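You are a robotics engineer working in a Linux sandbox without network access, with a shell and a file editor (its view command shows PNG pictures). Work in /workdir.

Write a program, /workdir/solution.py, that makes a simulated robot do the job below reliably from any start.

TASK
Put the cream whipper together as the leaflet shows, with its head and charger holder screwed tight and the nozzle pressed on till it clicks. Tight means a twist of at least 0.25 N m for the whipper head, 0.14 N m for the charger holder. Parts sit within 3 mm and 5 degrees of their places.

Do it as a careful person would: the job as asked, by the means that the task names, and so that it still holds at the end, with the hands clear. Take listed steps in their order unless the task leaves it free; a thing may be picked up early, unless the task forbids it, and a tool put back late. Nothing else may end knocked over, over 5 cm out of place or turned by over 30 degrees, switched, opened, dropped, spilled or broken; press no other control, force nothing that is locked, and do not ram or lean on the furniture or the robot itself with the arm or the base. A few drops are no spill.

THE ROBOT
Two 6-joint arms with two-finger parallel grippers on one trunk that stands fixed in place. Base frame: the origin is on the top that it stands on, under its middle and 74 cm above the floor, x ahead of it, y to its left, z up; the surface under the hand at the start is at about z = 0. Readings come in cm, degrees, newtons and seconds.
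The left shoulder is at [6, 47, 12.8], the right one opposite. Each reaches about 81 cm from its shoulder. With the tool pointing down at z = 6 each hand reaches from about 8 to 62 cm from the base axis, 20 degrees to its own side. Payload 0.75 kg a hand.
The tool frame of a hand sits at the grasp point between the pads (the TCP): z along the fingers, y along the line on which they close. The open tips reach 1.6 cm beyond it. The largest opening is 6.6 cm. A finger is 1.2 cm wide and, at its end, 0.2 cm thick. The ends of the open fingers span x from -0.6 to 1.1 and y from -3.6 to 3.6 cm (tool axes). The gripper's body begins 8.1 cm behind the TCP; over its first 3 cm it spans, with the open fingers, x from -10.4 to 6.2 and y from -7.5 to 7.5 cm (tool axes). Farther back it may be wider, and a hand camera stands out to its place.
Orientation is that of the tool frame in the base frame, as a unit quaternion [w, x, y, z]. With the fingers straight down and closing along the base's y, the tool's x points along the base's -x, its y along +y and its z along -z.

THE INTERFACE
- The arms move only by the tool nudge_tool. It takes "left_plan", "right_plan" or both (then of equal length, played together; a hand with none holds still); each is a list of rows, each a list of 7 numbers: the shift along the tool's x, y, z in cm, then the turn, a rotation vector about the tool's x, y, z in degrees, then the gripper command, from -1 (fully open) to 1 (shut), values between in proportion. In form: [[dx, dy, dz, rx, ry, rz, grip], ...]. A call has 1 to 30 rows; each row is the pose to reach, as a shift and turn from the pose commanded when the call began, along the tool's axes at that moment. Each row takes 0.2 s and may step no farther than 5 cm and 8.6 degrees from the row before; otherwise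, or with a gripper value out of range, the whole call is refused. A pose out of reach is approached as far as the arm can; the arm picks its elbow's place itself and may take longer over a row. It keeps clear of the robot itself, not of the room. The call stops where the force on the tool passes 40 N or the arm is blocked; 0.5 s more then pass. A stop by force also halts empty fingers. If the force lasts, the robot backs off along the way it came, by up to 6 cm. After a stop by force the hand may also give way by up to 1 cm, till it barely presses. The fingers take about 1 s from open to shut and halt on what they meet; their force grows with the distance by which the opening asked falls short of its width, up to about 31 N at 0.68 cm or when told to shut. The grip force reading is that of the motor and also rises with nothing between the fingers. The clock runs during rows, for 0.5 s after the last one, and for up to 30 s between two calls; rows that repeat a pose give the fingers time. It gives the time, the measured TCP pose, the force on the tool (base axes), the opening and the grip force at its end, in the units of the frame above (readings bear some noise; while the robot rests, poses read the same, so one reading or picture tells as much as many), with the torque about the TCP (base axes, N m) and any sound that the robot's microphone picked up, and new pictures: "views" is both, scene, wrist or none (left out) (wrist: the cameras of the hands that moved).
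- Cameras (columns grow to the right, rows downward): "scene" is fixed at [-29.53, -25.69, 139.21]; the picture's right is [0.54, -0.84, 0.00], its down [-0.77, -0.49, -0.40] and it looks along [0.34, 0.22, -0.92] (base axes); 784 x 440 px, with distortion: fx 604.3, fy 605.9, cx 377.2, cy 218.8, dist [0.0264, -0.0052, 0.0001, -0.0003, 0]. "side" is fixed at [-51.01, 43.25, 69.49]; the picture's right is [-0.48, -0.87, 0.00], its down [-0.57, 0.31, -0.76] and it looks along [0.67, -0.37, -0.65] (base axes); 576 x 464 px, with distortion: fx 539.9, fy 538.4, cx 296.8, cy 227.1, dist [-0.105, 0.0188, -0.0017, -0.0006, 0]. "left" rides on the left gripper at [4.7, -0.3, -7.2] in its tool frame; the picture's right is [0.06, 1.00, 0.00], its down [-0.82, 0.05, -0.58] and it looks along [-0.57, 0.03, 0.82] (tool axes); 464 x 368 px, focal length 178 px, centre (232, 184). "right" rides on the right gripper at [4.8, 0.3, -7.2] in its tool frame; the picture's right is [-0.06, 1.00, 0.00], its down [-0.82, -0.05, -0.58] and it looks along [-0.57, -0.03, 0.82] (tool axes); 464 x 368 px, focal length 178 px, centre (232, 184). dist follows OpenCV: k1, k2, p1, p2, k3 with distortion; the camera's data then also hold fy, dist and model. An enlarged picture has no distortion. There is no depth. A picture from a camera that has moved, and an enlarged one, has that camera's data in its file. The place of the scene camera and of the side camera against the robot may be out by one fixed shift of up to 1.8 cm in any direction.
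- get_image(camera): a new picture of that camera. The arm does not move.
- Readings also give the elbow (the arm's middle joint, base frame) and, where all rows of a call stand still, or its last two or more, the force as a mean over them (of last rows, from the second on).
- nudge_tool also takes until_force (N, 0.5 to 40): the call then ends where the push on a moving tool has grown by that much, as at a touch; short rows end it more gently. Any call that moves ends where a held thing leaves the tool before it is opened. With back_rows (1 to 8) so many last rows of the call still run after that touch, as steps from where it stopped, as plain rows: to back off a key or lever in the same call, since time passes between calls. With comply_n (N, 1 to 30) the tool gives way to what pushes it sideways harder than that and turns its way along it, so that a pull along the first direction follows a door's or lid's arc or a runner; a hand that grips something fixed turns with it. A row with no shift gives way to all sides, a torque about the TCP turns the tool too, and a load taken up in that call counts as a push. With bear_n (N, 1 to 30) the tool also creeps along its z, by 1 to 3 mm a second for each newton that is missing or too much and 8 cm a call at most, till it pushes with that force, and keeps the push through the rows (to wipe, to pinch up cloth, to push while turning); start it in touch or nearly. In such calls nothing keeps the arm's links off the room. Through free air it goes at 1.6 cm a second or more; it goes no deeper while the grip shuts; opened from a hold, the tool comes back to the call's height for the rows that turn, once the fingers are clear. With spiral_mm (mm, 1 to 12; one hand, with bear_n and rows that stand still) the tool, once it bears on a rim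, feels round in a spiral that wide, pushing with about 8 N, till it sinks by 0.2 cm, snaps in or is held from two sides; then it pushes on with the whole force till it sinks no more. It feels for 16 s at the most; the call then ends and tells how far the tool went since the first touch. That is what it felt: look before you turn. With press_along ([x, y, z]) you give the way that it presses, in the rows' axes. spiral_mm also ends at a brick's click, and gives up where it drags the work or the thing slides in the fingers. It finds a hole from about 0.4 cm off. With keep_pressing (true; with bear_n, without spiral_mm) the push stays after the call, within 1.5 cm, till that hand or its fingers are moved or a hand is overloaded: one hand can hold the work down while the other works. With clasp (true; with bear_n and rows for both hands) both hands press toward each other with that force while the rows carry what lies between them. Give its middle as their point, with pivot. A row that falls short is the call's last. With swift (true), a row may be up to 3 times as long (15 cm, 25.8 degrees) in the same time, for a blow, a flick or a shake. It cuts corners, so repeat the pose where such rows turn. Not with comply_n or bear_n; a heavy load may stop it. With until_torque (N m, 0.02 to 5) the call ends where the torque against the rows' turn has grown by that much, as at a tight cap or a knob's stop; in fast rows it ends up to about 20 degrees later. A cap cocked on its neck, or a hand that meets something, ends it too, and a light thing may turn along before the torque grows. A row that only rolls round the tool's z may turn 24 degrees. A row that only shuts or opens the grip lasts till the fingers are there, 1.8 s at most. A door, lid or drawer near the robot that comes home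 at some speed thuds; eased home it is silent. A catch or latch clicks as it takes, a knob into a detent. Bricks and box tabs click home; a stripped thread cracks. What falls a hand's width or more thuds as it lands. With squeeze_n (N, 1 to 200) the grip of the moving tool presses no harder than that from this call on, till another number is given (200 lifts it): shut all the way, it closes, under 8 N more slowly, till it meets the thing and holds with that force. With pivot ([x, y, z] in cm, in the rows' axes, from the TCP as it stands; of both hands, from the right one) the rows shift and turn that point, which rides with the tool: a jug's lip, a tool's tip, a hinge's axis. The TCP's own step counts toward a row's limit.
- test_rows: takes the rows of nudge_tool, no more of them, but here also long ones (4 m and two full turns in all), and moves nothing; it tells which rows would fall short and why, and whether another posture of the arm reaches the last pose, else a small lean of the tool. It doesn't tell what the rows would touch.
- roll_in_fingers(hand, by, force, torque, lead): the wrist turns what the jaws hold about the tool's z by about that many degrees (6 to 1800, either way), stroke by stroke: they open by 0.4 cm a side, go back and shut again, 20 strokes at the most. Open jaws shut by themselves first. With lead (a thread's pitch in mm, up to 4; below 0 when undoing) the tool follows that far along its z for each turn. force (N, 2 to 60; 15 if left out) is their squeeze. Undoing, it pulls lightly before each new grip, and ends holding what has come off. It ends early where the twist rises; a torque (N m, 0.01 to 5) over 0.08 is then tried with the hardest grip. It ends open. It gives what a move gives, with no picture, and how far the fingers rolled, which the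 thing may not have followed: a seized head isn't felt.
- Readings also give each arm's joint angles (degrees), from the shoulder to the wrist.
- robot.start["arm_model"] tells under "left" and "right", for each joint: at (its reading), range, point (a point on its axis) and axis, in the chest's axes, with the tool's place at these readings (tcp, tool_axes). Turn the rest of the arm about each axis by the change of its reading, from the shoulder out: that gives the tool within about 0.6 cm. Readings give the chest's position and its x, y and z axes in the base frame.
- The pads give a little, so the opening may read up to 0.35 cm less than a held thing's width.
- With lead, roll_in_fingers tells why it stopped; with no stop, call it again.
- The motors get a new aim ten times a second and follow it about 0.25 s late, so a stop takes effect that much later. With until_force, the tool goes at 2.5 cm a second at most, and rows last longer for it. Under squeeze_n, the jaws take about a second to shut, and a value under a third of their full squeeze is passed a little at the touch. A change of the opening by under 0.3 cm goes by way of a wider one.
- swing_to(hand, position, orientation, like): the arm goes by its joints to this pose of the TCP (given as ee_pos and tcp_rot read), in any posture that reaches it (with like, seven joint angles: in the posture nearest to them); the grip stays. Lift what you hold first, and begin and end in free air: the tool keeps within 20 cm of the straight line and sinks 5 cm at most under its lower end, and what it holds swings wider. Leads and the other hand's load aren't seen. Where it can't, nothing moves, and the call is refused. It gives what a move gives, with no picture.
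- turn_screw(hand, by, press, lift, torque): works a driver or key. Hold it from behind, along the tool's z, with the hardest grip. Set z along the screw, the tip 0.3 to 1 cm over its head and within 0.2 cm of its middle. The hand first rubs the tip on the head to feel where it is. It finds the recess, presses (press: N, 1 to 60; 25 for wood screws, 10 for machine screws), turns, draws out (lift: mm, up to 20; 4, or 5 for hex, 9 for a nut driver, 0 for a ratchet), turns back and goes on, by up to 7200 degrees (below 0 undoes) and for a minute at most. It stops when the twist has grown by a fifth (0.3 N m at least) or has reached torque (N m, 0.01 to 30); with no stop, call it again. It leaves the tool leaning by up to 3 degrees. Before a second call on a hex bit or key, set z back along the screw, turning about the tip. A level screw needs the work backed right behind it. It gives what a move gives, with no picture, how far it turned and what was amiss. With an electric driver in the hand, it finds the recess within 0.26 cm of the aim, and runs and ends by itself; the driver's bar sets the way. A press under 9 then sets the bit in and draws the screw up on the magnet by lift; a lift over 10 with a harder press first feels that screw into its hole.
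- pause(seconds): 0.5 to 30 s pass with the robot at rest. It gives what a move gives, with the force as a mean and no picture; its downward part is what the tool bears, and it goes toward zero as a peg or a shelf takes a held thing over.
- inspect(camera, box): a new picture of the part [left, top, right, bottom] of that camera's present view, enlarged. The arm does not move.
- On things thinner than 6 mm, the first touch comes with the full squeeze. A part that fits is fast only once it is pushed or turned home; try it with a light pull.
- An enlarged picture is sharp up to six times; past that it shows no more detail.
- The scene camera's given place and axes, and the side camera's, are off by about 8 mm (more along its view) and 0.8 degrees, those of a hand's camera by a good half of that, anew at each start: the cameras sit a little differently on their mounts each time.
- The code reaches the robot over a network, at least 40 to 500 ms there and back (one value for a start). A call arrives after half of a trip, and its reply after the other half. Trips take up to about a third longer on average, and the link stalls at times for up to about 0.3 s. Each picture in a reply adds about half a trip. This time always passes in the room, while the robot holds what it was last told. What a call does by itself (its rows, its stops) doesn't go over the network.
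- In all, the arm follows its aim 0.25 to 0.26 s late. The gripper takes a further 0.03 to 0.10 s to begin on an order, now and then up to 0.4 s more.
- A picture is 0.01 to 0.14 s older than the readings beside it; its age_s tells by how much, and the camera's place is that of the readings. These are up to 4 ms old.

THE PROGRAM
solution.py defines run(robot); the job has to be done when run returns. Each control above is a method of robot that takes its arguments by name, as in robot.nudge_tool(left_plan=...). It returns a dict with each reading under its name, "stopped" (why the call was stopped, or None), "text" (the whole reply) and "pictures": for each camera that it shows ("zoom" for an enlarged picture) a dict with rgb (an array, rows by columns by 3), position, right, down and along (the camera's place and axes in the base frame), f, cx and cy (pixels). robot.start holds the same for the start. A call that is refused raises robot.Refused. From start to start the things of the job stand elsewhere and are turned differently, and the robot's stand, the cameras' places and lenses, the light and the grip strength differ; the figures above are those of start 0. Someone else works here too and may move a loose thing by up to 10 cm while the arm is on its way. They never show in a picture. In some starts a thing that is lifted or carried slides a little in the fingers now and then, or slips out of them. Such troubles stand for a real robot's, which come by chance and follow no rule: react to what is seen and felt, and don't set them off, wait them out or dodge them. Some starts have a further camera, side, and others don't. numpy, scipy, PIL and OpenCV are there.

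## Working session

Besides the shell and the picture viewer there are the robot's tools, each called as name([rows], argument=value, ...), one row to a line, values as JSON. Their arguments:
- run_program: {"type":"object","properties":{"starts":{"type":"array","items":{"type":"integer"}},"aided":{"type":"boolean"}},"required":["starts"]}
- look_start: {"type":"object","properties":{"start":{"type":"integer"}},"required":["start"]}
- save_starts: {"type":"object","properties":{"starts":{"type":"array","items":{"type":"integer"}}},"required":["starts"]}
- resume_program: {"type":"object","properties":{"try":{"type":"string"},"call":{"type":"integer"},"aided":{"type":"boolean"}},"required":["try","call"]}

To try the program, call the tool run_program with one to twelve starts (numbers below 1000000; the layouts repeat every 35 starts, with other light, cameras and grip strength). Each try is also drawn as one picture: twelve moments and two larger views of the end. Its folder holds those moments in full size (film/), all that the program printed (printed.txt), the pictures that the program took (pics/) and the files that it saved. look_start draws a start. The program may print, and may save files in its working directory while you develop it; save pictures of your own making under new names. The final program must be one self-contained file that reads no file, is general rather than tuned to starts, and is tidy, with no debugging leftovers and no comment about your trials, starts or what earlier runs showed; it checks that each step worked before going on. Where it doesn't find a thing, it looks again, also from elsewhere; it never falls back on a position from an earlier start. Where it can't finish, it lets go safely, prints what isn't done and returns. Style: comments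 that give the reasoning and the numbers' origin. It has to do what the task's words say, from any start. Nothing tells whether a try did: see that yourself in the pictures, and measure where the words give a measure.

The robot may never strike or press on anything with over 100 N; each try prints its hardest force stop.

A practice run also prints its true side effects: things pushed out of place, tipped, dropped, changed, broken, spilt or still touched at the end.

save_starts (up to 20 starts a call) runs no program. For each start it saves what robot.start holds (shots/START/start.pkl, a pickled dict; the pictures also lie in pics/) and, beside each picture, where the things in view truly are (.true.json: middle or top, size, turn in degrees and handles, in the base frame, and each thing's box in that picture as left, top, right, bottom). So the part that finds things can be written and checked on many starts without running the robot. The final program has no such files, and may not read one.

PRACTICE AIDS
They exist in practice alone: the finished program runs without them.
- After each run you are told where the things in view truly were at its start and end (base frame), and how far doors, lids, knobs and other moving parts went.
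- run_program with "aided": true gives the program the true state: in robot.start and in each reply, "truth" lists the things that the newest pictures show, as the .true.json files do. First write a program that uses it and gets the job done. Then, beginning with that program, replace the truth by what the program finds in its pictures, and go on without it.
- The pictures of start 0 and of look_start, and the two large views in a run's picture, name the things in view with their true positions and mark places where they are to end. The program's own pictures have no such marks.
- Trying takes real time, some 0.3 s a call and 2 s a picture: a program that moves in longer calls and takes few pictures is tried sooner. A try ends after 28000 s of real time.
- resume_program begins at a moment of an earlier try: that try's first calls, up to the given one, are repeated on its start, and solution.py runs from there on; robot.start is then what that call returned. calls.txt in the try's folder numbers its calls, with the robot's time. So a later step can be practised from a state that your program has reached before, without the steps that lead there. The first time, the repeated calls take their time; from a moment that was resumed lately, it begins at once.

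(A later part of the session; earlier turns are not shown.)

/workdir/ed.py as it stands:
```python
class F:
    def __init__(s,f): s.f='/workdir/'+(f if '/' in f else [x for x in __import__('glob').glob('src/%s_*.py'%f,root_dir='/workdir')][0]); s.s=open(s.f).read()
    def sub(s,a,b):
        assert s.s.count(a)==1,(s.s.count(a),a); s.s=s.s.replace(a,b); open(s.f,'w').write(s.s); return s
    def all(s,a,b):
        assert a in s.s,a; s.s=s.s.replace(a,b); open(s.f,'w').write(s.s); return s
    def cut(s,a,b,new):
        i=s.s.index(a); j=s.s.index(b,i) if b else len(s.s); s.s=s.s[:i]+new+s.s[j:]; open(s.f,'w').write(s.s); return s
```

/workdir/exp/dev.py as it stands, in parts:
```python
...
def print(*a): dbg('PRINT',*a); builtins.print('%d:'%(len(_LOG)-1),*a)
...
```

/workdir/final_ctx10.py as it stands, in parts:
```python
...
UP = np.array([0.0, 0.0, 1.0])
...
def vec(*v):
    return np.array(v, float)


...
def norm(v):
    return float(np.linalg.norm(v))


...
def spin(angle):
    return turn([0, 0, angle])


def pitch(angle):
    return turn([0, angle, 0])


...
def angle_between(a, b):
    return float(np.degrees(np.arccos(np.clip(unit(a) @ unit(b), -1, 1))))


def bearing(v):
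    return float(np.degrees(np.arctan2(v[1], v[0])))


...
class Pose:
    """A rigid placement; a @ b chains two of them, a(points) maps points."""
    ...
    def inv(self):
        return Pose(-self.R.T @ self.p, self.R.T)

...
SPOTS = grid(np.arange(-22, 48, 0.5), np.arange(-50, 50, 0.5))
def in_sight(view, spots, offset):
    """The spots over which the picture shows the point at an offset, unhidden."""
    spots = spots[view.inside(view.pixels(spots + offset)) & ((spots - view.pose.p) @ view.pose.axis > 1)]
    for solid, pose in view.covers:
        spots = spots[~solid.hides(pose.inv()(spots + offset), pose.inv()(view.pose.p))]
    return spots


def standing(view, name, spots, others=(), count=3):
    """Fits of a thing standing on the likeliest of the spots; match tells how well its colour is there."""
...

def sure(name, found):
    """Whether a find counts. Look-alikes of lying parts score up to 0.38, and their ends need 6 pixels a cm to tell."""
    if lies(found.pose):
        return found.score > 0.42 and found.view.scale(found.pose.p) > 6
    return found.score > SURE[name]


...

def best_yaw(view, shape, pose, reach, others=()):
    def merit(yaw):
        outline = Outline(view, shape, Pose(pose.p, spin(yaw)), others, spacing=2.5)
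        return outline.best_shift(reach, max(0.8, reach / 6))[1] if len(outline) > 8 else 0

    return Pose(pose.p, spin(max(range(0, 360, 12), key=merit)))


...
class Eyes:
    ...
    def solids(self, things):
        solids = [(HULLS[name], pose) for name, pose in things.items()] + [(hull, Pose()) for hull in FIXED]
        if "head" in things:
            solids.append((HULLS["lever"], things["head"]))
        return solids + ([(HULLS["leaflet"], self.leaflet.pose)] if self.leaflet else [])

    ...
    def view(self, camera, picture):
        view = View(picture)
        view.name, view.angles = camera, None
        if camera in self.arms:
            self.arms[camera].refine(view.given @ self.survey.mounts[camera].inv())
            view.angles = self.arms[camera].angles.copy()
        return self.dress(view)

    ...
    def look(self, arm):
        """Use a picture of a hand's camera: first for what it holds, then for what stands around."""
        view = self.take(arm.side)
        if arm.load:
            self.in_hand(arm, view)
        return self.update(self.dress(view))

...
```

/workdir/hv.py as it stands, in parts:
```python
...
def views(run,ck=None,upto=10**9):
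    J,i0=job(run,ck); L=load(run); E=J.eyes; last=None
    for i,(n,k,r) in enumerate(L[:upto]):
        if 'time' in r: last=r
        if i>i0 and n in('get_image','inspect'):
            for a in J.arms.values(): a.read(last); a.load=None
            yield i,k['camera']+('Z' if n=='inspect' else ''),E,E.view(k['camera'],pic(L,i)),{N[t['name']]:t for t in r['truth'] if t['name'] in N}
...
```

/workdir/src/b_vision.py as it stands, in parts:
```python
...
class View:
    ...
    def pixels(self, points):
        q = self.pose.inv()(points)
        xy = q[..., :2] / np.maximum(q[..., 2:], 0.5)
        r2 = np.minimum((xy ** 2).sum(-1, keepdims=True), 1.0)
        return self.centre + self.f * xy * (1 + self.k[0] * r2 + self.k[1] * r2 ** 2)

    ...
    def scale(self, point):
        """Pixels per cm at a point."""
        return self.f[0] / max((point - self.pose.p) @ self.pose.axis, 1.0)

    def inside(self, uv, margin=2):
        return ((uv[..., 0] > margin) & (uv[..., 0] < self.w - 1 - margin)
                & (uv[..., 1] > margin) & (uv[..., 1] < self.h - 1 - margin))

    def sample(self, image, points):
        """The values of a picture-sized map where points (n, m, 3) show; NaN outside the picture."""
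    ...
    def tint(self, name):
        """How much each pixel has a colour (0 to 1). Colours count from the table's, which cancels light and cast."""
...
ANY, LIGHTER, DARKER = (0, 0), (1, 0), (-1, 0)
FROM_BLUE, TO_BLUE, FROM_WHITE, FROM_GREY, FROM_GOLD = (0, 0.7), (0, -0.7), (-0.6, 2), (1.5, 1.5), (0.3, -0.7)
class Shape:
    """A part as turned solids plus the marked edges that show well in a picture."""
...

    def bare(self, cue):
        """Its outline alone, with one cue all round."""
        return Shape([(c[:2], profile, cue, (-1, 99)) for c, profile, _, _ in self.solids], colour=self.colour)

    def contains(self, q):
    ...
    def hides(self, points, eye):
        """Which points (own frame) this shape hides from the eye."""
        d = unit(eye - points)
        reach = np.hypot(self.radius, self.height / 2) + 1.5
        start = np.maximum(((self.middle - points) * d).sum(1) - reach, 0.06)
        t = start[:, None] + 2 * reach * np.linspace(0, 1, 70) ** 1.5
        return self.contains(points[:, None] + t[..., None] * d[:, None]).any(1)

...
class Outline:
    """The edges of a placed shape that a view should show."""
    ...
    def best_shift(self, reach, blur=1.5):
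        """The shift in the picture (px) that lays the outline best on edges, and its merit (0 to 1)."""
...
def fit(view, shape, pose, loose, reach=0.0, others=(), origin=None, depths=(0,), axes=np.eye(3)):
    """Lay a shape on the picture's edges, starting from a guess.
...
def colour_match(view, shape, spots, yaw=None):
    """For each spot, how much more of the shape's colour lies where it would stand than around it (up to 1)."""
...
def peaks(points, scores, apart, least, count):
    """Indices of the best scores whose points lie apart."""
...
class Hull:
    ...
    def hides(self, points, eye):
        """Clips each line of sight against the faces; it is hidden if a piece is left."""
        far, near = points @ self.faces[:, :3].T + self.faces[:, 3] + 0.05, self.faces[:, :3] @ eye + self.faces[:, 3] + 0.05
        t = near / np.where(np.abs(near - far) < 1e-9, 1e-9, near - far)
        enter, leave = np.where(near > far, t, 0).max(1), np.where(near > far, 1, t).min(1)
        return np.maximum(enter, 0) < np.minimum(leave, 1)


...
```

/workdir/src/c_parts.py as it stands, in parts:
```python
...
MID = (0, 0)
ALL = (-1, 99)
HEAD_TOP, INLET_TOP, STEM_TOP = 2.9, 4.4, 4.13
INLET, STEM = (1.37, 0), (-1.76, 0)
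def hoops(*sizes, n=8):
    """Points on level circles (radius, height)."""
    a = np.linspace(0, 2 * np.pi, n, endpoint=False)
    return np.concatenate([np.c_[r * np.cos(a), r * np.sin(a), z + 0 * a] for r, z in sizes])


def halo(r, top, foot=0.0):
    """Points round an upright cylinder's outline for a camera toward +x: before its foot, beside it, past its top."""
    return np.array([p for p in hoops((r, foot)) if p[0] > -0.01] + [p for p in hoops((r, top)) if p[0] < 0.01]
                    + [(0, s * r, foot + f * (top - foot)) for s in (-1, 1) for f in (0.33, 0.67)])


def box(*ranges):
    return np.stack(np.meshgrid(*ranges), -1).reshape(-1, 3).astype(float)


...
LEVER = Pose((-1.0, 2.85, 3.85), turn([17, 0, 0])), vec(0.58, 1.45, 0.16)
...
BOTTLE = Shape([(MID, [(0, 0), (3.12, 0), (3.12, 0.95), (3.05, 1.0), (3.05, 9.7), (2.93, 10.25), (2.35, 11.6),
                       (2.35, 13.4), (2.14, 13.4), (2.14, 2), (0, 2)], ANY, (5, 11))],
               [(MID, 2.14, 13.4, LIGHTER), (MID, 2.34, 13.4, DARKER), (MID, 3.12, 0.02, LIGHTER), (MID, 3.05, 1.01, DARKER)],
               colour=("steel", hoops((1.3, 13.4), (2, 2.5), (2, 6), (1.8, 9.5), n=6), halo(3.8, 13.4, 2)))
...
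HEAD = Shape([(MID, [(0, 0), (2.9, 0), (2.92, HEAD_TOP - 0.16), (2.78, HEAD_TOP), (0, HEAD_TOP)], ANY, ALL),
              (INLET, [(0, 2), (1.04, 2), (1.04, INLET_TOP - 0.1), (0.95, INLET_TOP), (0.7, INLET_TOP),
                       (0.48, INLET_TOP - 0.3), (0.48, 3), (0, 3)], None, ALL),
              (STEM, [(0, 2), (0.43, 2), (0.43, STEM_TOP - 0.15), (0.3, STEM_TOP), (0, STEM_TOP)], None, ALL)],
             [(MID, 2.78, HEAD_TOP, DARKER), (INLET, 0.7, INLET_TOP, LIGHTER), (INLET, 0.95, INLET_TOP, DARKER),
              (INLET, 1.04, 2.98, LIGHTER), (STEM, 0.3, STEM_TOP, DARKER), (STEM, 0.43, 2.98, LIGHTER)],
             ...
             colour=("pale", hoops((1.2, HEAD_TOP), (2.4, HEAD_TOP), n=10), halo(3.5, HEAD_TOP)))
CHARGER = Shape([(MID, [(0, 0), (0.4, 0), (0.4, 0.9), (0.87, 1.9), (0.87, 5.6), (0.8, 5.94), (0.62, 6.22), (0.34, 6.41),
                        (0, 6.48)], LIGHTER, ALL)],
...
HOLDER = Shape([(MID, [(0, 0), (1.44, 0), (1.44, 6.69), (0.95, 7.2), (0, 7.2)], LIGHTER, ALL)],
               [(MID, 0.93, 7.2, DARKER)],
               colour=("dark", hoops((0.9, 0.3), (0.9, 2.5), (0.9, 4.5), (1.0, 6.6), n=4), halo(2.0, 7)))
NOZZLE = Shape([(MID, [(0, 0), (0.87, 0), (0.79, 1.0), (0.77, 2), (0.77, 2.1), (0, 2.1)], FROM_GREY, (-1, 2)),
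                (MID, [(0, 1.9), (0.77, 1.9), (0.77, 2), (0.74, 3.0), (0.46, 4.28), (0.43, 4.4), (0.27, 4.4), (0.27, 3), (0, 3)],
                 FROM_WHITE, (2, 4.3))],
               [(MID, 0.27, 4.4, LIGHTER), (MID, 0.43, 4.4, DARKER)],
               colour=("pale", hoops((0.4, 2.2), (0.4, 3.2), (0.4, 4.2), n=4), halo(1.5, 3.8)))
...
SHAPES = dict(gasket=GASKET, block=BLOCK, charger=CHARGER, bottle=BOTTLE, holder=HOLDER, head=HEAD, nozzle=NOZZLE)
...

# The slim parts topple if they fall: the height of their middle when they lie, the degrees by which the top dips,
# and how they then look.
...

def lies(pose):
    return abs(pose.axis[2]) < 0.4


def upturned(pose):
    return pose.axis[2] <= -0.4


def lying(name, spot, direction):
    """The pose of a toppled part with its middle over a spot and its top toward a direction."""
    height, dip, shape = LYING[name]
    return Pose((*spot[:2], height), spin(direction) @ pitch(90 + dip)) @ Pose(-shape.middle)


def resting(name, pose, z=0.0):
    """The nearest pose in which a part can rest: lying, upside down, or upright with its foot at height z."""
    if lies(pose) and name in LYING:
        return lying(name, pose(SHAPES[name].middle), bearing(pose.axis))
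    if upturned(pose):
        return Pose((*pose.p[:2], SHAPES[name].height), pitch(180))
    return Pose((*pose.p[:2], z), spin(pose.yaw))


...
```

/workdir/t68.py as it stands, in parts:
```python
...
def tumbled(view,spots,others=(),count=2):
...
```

View /workdir/v/m.png

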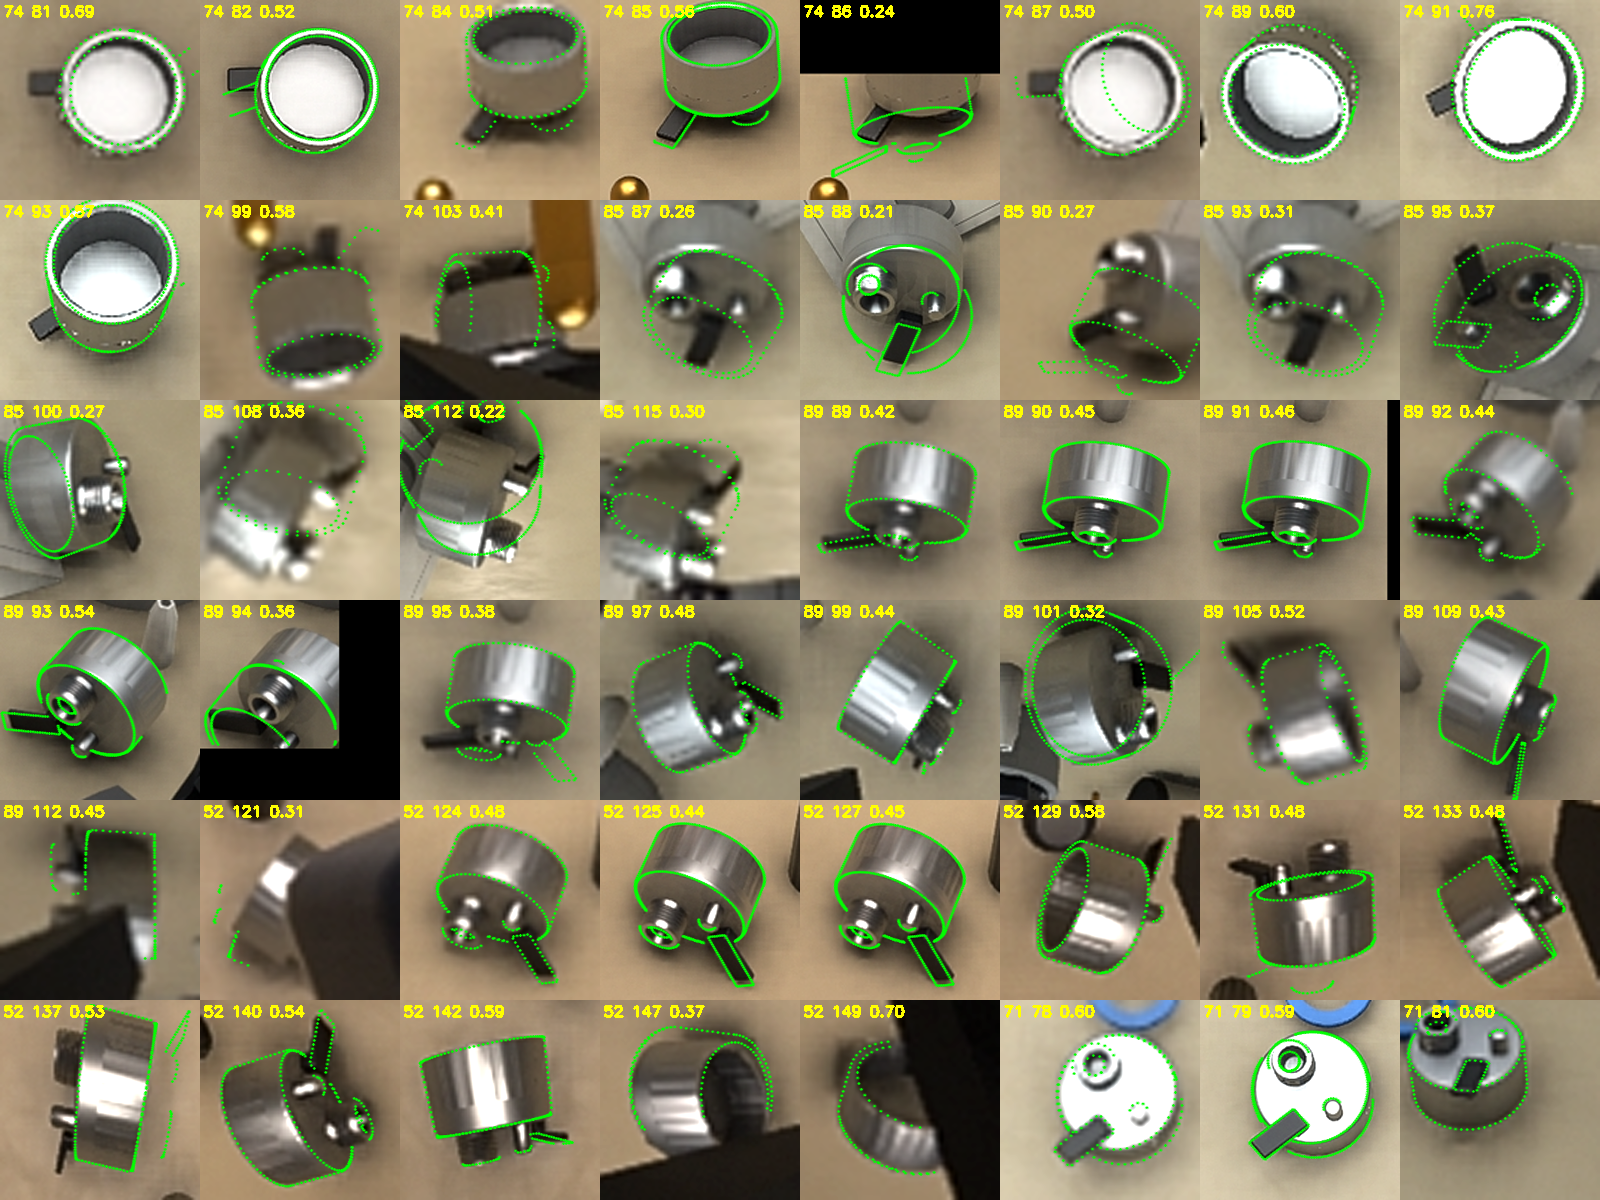

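```bash
cd /workdir; python3 - <<'E'
from ed import F
b=F('b')
b.sub('''    def bare(self, cue):
        """Its outline alone, with one cue all round."""
        return Shape([(c[:2], profile, cue, (-1, 99)) for c, profile, _, _ in self.solids], colour=self.colour)
''','''    def bare(self, cue, tint):
        """Its outline alone, with one cue all round."""
        return Shape([(c[:2], profile, cue, (-1, 99)) for c, profile, _, _ in self.solids], colour=(tint, *self.colour[1:]))
''')
c=F('c')
c.sub('''CHARGER = Shape(''','''# Fallen over, the head also shows its hollow, and it mirrors the lamps or the table.
FALLEN_HEAD = Shape([(MID, [(2.55, 0), *HEAD.solids[0][1][1:], (0, 2), (2.55, 2), (2.55, 0)], ANY, ALL),
                     *[(c[:2], profile, ANY, (HEAD_TOP + 0.2, 99)) for c, profile, _, _ in HEAD.solids[1:]]],
                    [(MID, 2.55, 0, ANY), (MID, 2.85, HEAD_TOP, ANY), (INLET, 0.5, INLET_TOP - 0.3, LIGHTER)],
                    HEAD.lines, HEAD.blocks, colour=("metal", hoops((0.8, 2.7), (1.8, 2.7)), halo(4.3, 4.5)))
CHARGER = Shape(''')
c.cut('# The slim parts topple if they fall','def lies(pose):','''# The tall parts topple if they fall: the height of their middle when they lie, the degrees by which the top dips,
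# and how they then look.
Lying = namedtuple("Lying", "height dip shape")
LYING = dict(bottle=Lying(3.1, 0, BOTTLE.bare(ANY, "metal")), charger=Lying(0.87, 0, CHARGER.bare(FROM_GOLD, "gold")),
             holder=Lying(1.44, 0, HOLDER.bare(LIGHTER, "dark")), nozzle=Lying(0.78, 2.5, NOZZLE.bare(FROM_WHITE, "pale")))
# How the head can come to rest, worked out from its corners: the tilt of its axis, the bearing in its own frame of the
# side that is down, and the height of its foot's middle.
ATTITUDES = np.array([(0, 0, 0), (90, 47, 2.9), (90, 160, 2.9), (116, 36, 3.83), (121, 175, 3.91), (147, -110, 3.95),
                      (173, -153, 4.33)])


''')
c.sub('''def lying(name, spot, direction):''','''def fallen(pose):
    return lies(pose) or upturned(pose)


def looks(name, pose):
    """The shape by which a part is known in this pose."""
    if name == "head" and fallen(pose):
        return FALLEN_HEAD
    return LYING[name].shape if name in LYING and lies(pose) else SHAPES[name]


def lying(name, spot, direction):''')
c.sub('''    if upturned(pose):
        return Pose((*pose.p[:2], SHAPES[name].height), pitch(180))
''','''    if fallen(pose) and name == "head":
        return Pose((*pose.p[:2], np.interp(angle_between(pose.axis, UP), ATTITUDES[:, 0], ATTITUDES[:, 2])), pose.R)
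    if upturned(pose):
        return Pose((*pose.p[:2], SHAPES[name].height), pitch(180))
''')
g=F('g')
g.sub('''def sure(name, found):''','''def tumbled(view, spots, others=(), count=2):
    """Fits of the head on the likeliest of the spots, each in the attitude that suits best."""
    shape, lever, fits = FALLEN_HEAD, LEVER[0](box((-0.2, 0.2), (0.2, 0.7, 1.2), (-0.2, 0.2))), []
    spots = in_sight(view, spots[colour_match(view, shape, spots) > 0.45], shape.middle)
    match = colour_match(view, shape, spots)

    def credit(found):  # its rim looks much the same from either end, but the black lever tells which is which
        points = found.pose(lever[~shape.hides(lever, found.pose.inv()(view.pose.p))])
        dark = np.nan_to_num(view.sample(view.tint("dark"), points[:, None]), nan=0.5)
        return found.merit + 0.04 * (dark - 0.5).sum()

    for i in peaks(spots, match, 3.0, 0, count):
        reach, ways = 1.1 * view.scale(spots[i]), []
        for tilt, down, _ in ATTITUDES:
            for quarter in np.arange(0, 360, 15).reshape(4, -1):
                poses = [resting("head", Pose(spots[i], spin(yaw) @ pitch(tilt) @ spin(-down)) @ Pose(-shape.middle)) for yaw in quarter]
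                pose = max(poses, key=lambda pose: rough_merit(view, shape, pose, reach, others, reach / 3.3))
                ways.append(fit(view, shape, pose, [1, 1, 0.1, 2, 2, 8], reach, others))
        fits.append(max(ways, key=credit))
        fits[-1].match = match[i]
        fits[-1].ways = [(credit(w), w) for w in ways]
    return fits


def sure(name, found):''')
g.sub('''def best_yaw(view, shape, pose, reach, others=()):
    def merit(yaw):
        outline = Outline(view, shape, Pose(pose.p, spin(yaw)), others, spacing=2.5)
        return outline.best_shift(reach, max(0.8, reach / 6))[1] if len(outline) > 8 else 0

    return Pose(pose.p, spin(max(range(0, 360, 12), key=merit)))
''','''def rough_merit(view, shape, pose, reach, others, spacing=2.5):
    outline = Outline(view, shape, pose, others, spacing)
    return outline.best_shift(reach, max(0.8, reach / 6))[1] if len(outline) > 8 else 0


def best_yaw(view, shape, pose, reach, others=()):
    return max((Pose(pose.p, spin(yaw)) for yaw in range(0, 360, 12)), key=lambda pose: rough_merit(view, shape, pose, reach, others))
''')
E
cat > t69.py <<'E'
from hv import *
ims=[]
R=(('036_start74',None,999),('036_start89',None,999),('035_start52',118,150),('036_start71',None,999),('036_start79',None,999),('036_start85',None,999))
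for run,ck,up in R[int(sys.argv[1])::2]:
    for i,cam,E,v,T in views(run,ck,up):
        if 'head' in T:
            c=vec(*T['head']['centre'])
            if not v.inside(v.pixels(c),10) or (c-v.pose.p)@v.pose.axis<2: continue
            t0=time.time(); sp=SPOTS[np.linalg.norm(SPOTS[:,:2]-c[:2],axis=1)<4]; fs=tumbled(v,sp,count=1); t1=time.time()-t0
            st=standing(v,'head',sp,(),1)
            for f in fs:
                per=np.array([x[0] for x in f.ways]).reshape(7,4).max(1)
                print(run[-2:],i,cam,'%.0f'%v.scale(c),'sc %.2f me %.2f sh %.2f'%(f.score,f.merit,f.shown),per,'tilt %.0f/%d'%(angle_between(f.pose.axis,UP),T['head']['tilt']),'b %.0f'%bearing(f.pose.axis),'| st','%.2f %.2f'%(st[0].score,st[0].merit) if st else '','%.1fs'%t1)
E
(timeout 560 python3 t69.py 0 > v/a.txt &  timeout 560 python3 t69.py 1 > v/b.txt; wait); cat v/a.txt v/b.txt
```

```text
74 81 scene 5 sc 0.64 me 0.65 sh 0.99 [0.47 0.07 0.3  0.48 0.47 0.44 0.71] tilt 175/175 b 59 | st 0.30 0.36 5.3s
74 82 sceneZ 14 sc 0.61 me 0.61 sh 1.00 [0.47 0.09 0.29 0.23 0.39 0.23 0.69] tilt 174/175 b -10 | st 0.24 0.29 8.5s
74 84 side 4 sc 0.51 me 0.51 sh 0.99 [0.33 0.35 0.34 0.35 0.35 0.44 0.55] tilt 171/175 b -38 | st 0.05 0.17 5.5s
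74 85 sideZ 14 sc 0.56 me 0.56 sh 0.99 [0.23 0.26 0.32 0.32 0.28 0.4  0.67] tilt 174/175 b -12 | st 0.05 0.18 7.1s
74 86 sideZ 12 sc 0.11 me 0.11 sh 0.79 [0.23 0.06 0.1  0.07 0.14 0.17 0.21] tilt 1/175 b -135 | st  7.0s
74 87 scene 5 sc 0.63 me 0.63 sh 0.99 [0.32 0.14 0.3  0.4  0.48 0.44 0.52] tilt 173/175 b 70 | st 0.30 0.35 5.4s
74 89 left 6 sc 0.51 me 0.59 sh 0.99 [0.4  0.38 0.27 0.28 0.27 0.36 0.51] tilt 172/175 b -104 | st 0.11 0.22 5.4s
74 91 left 7 sc 0.79 me 0.87 sh 0.93 [0.42 0.29 0.19 0.44 0.31 0.43 0.93] tilt 172/175 b -8 | st 0.15 0.25 5.5s
74 93 left 9 sc 0.55 me 0.56 sh 1.00 [0.3  0.33 0.38 0.32 0.38 0.37 0.56] tilt 176/175 b 145 | st 0.09 0.22 6.0s
74 99 right 3 sc 0.43 me 0.44 sh 0.95 [0.64 0.31 0.32 0.25 0.21 0.44 0.46] tilt 5/175 b 114 | st 0.05 0.19 6.2s
74 103 right 5 sc 0.19 me 0.28 sh 0.91 [0.45 0.24 0.41 0.2  0.3  0.18 0.23] tilt 2/175 b -83 | st  6.0s
52 124 side 6 sc 0.47 me 0.48 sh 0.98 [0.45 0.57 0.3  0.28 0.39 0.26 0.29] tilt 91/90 b -144 | st 0.08 0.16 6.2s
52 125 sideZ 13 sc 0.44 me 0.44 sh 0.97 [0.25 0.56 0.23 0.18 0.17 0.07 0.23] tilt 91/90 b -146 | st 0.04 0.09 6.6s
52 127 sideZ 12 sc 0.45 me 0.45 sh 0.98 [0.25 0.57 0.23 0.19 0.12 0.11 0.22] tilt 91/90 b -146 | st 0.04 0.10 7.2s
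52 129 right 6 sc 0.45 me 0.58 sh 0.97 [0.32 0.58 0.54 0.24 0.27 0.18 0.25] tilt 90/90 b -143 | st 0.06 0.15 4.9s
52 131 right 7 sc 0.34 me 0.48 sh 0.97 [0.3  0.53 0.37 0.22 0.27 0.16 0.28] tilt 91/90 b -143 | st 0.04 0.15 4.4s
52 133 right 5 sc 0.31 me 0.48 sh 0.93 [0.33 0.52 0.41 0.35 0.27 0.37 0.3 ] tilt 93/90 b -145 | st 0.09 0.18 5.2s
52 137 right 8 sc 0.41 me 0.53 sh 1.00 [0.06 0.41 0.4  0.28 0.13 0.11 0.06] tilt 90/90 b 36 | st 0.04 0.14 5.8s
52 140 right 6 sc 0.53 me 0.54 sh 0.96 [0.17 0.55 0.36 0.28 0.35 0.23 0.3 ] tilt 91/90 b -144 | st 0.07 0.16 5.1s
52 142 right 8 sc 0.51 me 0.59 sh 0.98 [0.13 0.56 0.31 0.2  0.16 0.14 0.18] tilt 91/90 b -144 | st 0.04 0.10 4.9s
52 147 left 6 sc 0.23 me 0.34 sh 0.58 [0.46 0.38 0.44 0.35 0.28 0.4  0.32] tilt 6/90 b 65 | st 0.07 0.20 4.2s
52 149 left 4 sc 0.38 me 0.70 sh 0.56 [0.55 0.7  0.5  0.59 0.48 0.57 0.4 ] tilt 90/90 b -146 | st 0.06 0.23 3.7s
79 63 scene 5 sc 0.59 me 0.59 sh 0.96 [0.71 0.27 0.33 0.37 0.52 0.32 0.47] tilt 0/0 b 135 | st 0.51 0.66 4.2s
79 64 sceneZ 14 sc 0.56 me 0.56 sh 0.95 [0.68 0.18 0.19 0.34 0.45 0.22 0.43] tilt 1/0 b 58 | st 0.58 0.75 6.1s
79 66 side 5 sc 0.61 me 0.61 sh 0.95 [0.7  0.32 0.32 0.32 0.35 0.34 0.57] tilt 3/0 b -23 | st 0.25 0.45 4.2s
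79 67 sideZ 14 sc 0.55 me 0.55 sh 0.92 [0.64 0.19 0.23 0.25 0.24 0.24 0.48] tilt 2/0 b -27 | st 0.26 0.47 7.7s
79 69 scene 5 sc 0.60 me 0.60 sh 0.96 [0.72 0.26 0.33 0.34 0.53 0.31 0.42] tilt 0/0 b 132 | st 0.51 0.67 4.7s
79 71 left 6 sc 0.56 me 0.64 sh 0.74 [0.76 0.18 0.33 0.48 0.36 0.45 0.54] tilt 0/0 b -172 | st 0.38 0.64 5.9s
79 73 left 9 sc 0.13 me 0.17 sh 0.69 [0.15 0.24 0.27 0.17 0.15 0.1  0.25] tilt 90/0 b 125 | st 0.15 0.26 5.4s
79 75 left 9 sc 0.63 me 0.65 sh 0.94 [0.74 0.22 0.24 0.25 0.26 0.2  0.5 ] tilt 1/0 b 69 | st 0.51 0.72 8.2s
79 82 right 3 sc 0.48 me 0.50 sh 0.94 [0.52 0.32 0.21 0.2  0.27 0.35 0.48] tilt 1/0 b -112 | st 0.25 0.37 5.7s
89 89 scene 6 sc 0.41 me 0.42 sh 0.97 [0.25 0.26 0.48 0.23 0.21 0.16 0.23] tilt 90/90 b 26 | st 0.10 0.17 4.9s
89 90 sceneZ 14 sc 0.45 me 0.45 sh 0.95 [0.18 0.24 0.51 0.15 0.12 0.13 0.17] tilt 89/90 b 26 | st 0.05 0.10 8.3s
89 91 sceneZ 14 sc 0.44 me 0.46 sh 0.95 [0.16 0.29 0.5  0.17 0.12 0.1  0.18] tilt 89/90 b 27 | st 0.05 0.10 6.9s
89 92 side 4 sc 0.36 me 0.44 sh 0.87 [0.37 0.39 0.55 0.37 0.33 0.29 0.36] tilt 93/90 b 25 | st 0.12 0.20 4.2s
89 93 sideZ 14 sc 0.47 me 0.54 sh 0.89 [0.25 0.38 0.58 0.35 0.25 0.15 0.31] tilt 90/90 b 27 | st 0.07 0.12 7.7s
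89 94 sideZ 15 sc 0.18 me 0.28 sh 0.63 [0.27 0.36 0.4  0.16 0.2  0.27 0.14] tilt 92/90 b 14 | st 0.04 0.10 8.4s
89 95 scene 6 sc 0.37 me 0.38 sh 0.96 [0.24 0.26 0.23 0.22 0.21 0.16 0.23] tilt 89/90 b 28 | st 0.09 0.16 5.8s
89 97 left 5 sc 0.44 me 0.47 sh 0.96 [0.34 0.36 0.56 0.4  0.29 0.19 0.34] tilt 92/90 b 24 | st 0.11 0.21 5.0s
89 99 left 6 sc 0.44 me 0.44 sh 0.86 [0.08 0.17 0.42 0.23 0.24 0.1  0.08] tilt 89/90 b 28 | st 0.11 0.16 4.7s
89 101 left 9 sc 0.28 me 0.34 sh 0.96 [0.25 0.3  0.46 0.25 0.31 0.27 0.29] tilt 93/90 b 17 | st 0.06 0.17 6.3s
89 105 right 4 sc 0.52 me 0.52 sh 0.95 [0.18 0.4  0.61 0.38 0.29 0.32 0.36] tilt 90/90 b 26 | st 0.13 0.18 5.5s
89 109 right 9 sc 0.39 me 0.43 sh 0.95 [0.25 0.15 0.46 0.18 0.16 0.05 0.12] tilt 90/90 b 26 | st 0.07 0.11 5.4s
89 112 right 4 sc 0.26 me 0.33 sh 0.56 [0.49 0.45 0.4  0.25 0.21 0.46 0.29] tilt 1/90 b -14 | st 0.05 0.28 4.5s
71 78 scene 5 sc 0.56 me 0.60 sh 0.87 [0.66 0.22 0.27 0.35 0.37 0.27 0.45] tilt 3/0 b -145 | st 0.54 0.63 5.1s
71 79 sceneZ 14 sc 0.53 me 0.55 sh 0.88 [0.6  0.09 0.21 0.25 0.27 0.25 0.43] tilt 2/0 b 35 | st 0.68 0.78 6.6s
71 81 side 5 sc 0.57 me 0.59 sh 0.97 [0.71 0.39 0.35 0.47 0.44 0.34 0.58] tilt 1/0 b -85 | st 0.35 0.59 5.6s
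71 82 sideZ 14 sc 0.52 me 0.52 sh 0.94 [0.62 0.41 0.36 0.44 0.3  0.25 0.56] tilt 4/0 b -13 | st 0.46 0.73 8.0s
71 84 scene 5 sc 0.56 me 0.60 sh 0.87 [0.66 0.12 0.27 0.36 0.36 0.27 0.44] tilt 3/0 b -141 | st 0.54 0.63 3.9s
71 87 left 4 sc 0.58 me 0.61 sh 0.96 [0.6  0.34 0.31 0.42 0.38 0.35 0.44] tilt 1/0 b 103 | st 0.28 0.48 4.3s
71 100 right 5 sc 0.51 me 0.58 sh 0.89 [0.7  0.44 0.39 0.37 0.32 0.25 0.36] tilt 1/0 b -116 | st 0.27 0.45 4.2s
71 102 right 5 sc 0.53 me 0.56 sh 0.96 [0.66 0.29 0.26 0.31 0.28 0.29 0.44] tilt 1/0 b -144 | st 0.34 0.46 4.8s
71 105 right 9 sc 0.49 me 0.53 sh 0.94 [0.41 0.29 0.18 0.25 0.27 0.15 0.33] tilt 1/0 b -115 | st 0.40 0.56 5.1s
85 87 scene 5 sc 0.22 me 0.26 sh 0.95 [0.14 0.18 0.2  0.24 0.18 0.18 0.22] tilt 113/68 b -47 | st 0.04 0.13 3.8s
85 88 sceneZ 14 sc 0.18 me 0.21 sh 0.88 [0.25 0.17 0.14 0.23 0.16 0.12 0.21] tilt 1/68 b -138 | st 0.03 0.12 6.1s
85 90 side 5 sc 0.14 me 0.22 sh 0.87 [0.33 0.22 0.24 0.19 0.24 0.19 0.27] tilt 1/68 b -83 | st  4.2s
85 93 scene 5 sc 0.22 me 0.26 sh 0.95 [0.18 0.18 0.21 0.25 0.18 0.16 0.21] tilt 113/68 b -47 | st 0.04 0.13 4.1s
85 95 left 7 sc 0.28 me 0.37 sh 0.94 [0.42 0.31 0.26 0.26 0.23 0.18 0.24] tilt 6/68 b -149 | st 0.02 0.09 4.8s
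85 100 left 9 sc 0.10 me 0.21 sh 0.93 [0.21 0.22 0.27 0.37 0.3  0.27 0.22] tilt 117/68 b 60 | st 0.04 0.15 6.6s
85 108 right 3 sc 0.22 me 0.41 sh 0.95 [0.2  0.35 0.33 0.41 0.3  0.35 0.34] tilt 118/68 b -10 | st 0.06 0.21 4.0s
85 112 right 9 sc 0.10 me 0.18 sh 0.95 [0.29 0.22 0.19 0.23 0.21 0.14 0.25] tilt 0/68 b -56 | st 0.03 0.12 5.7s
```

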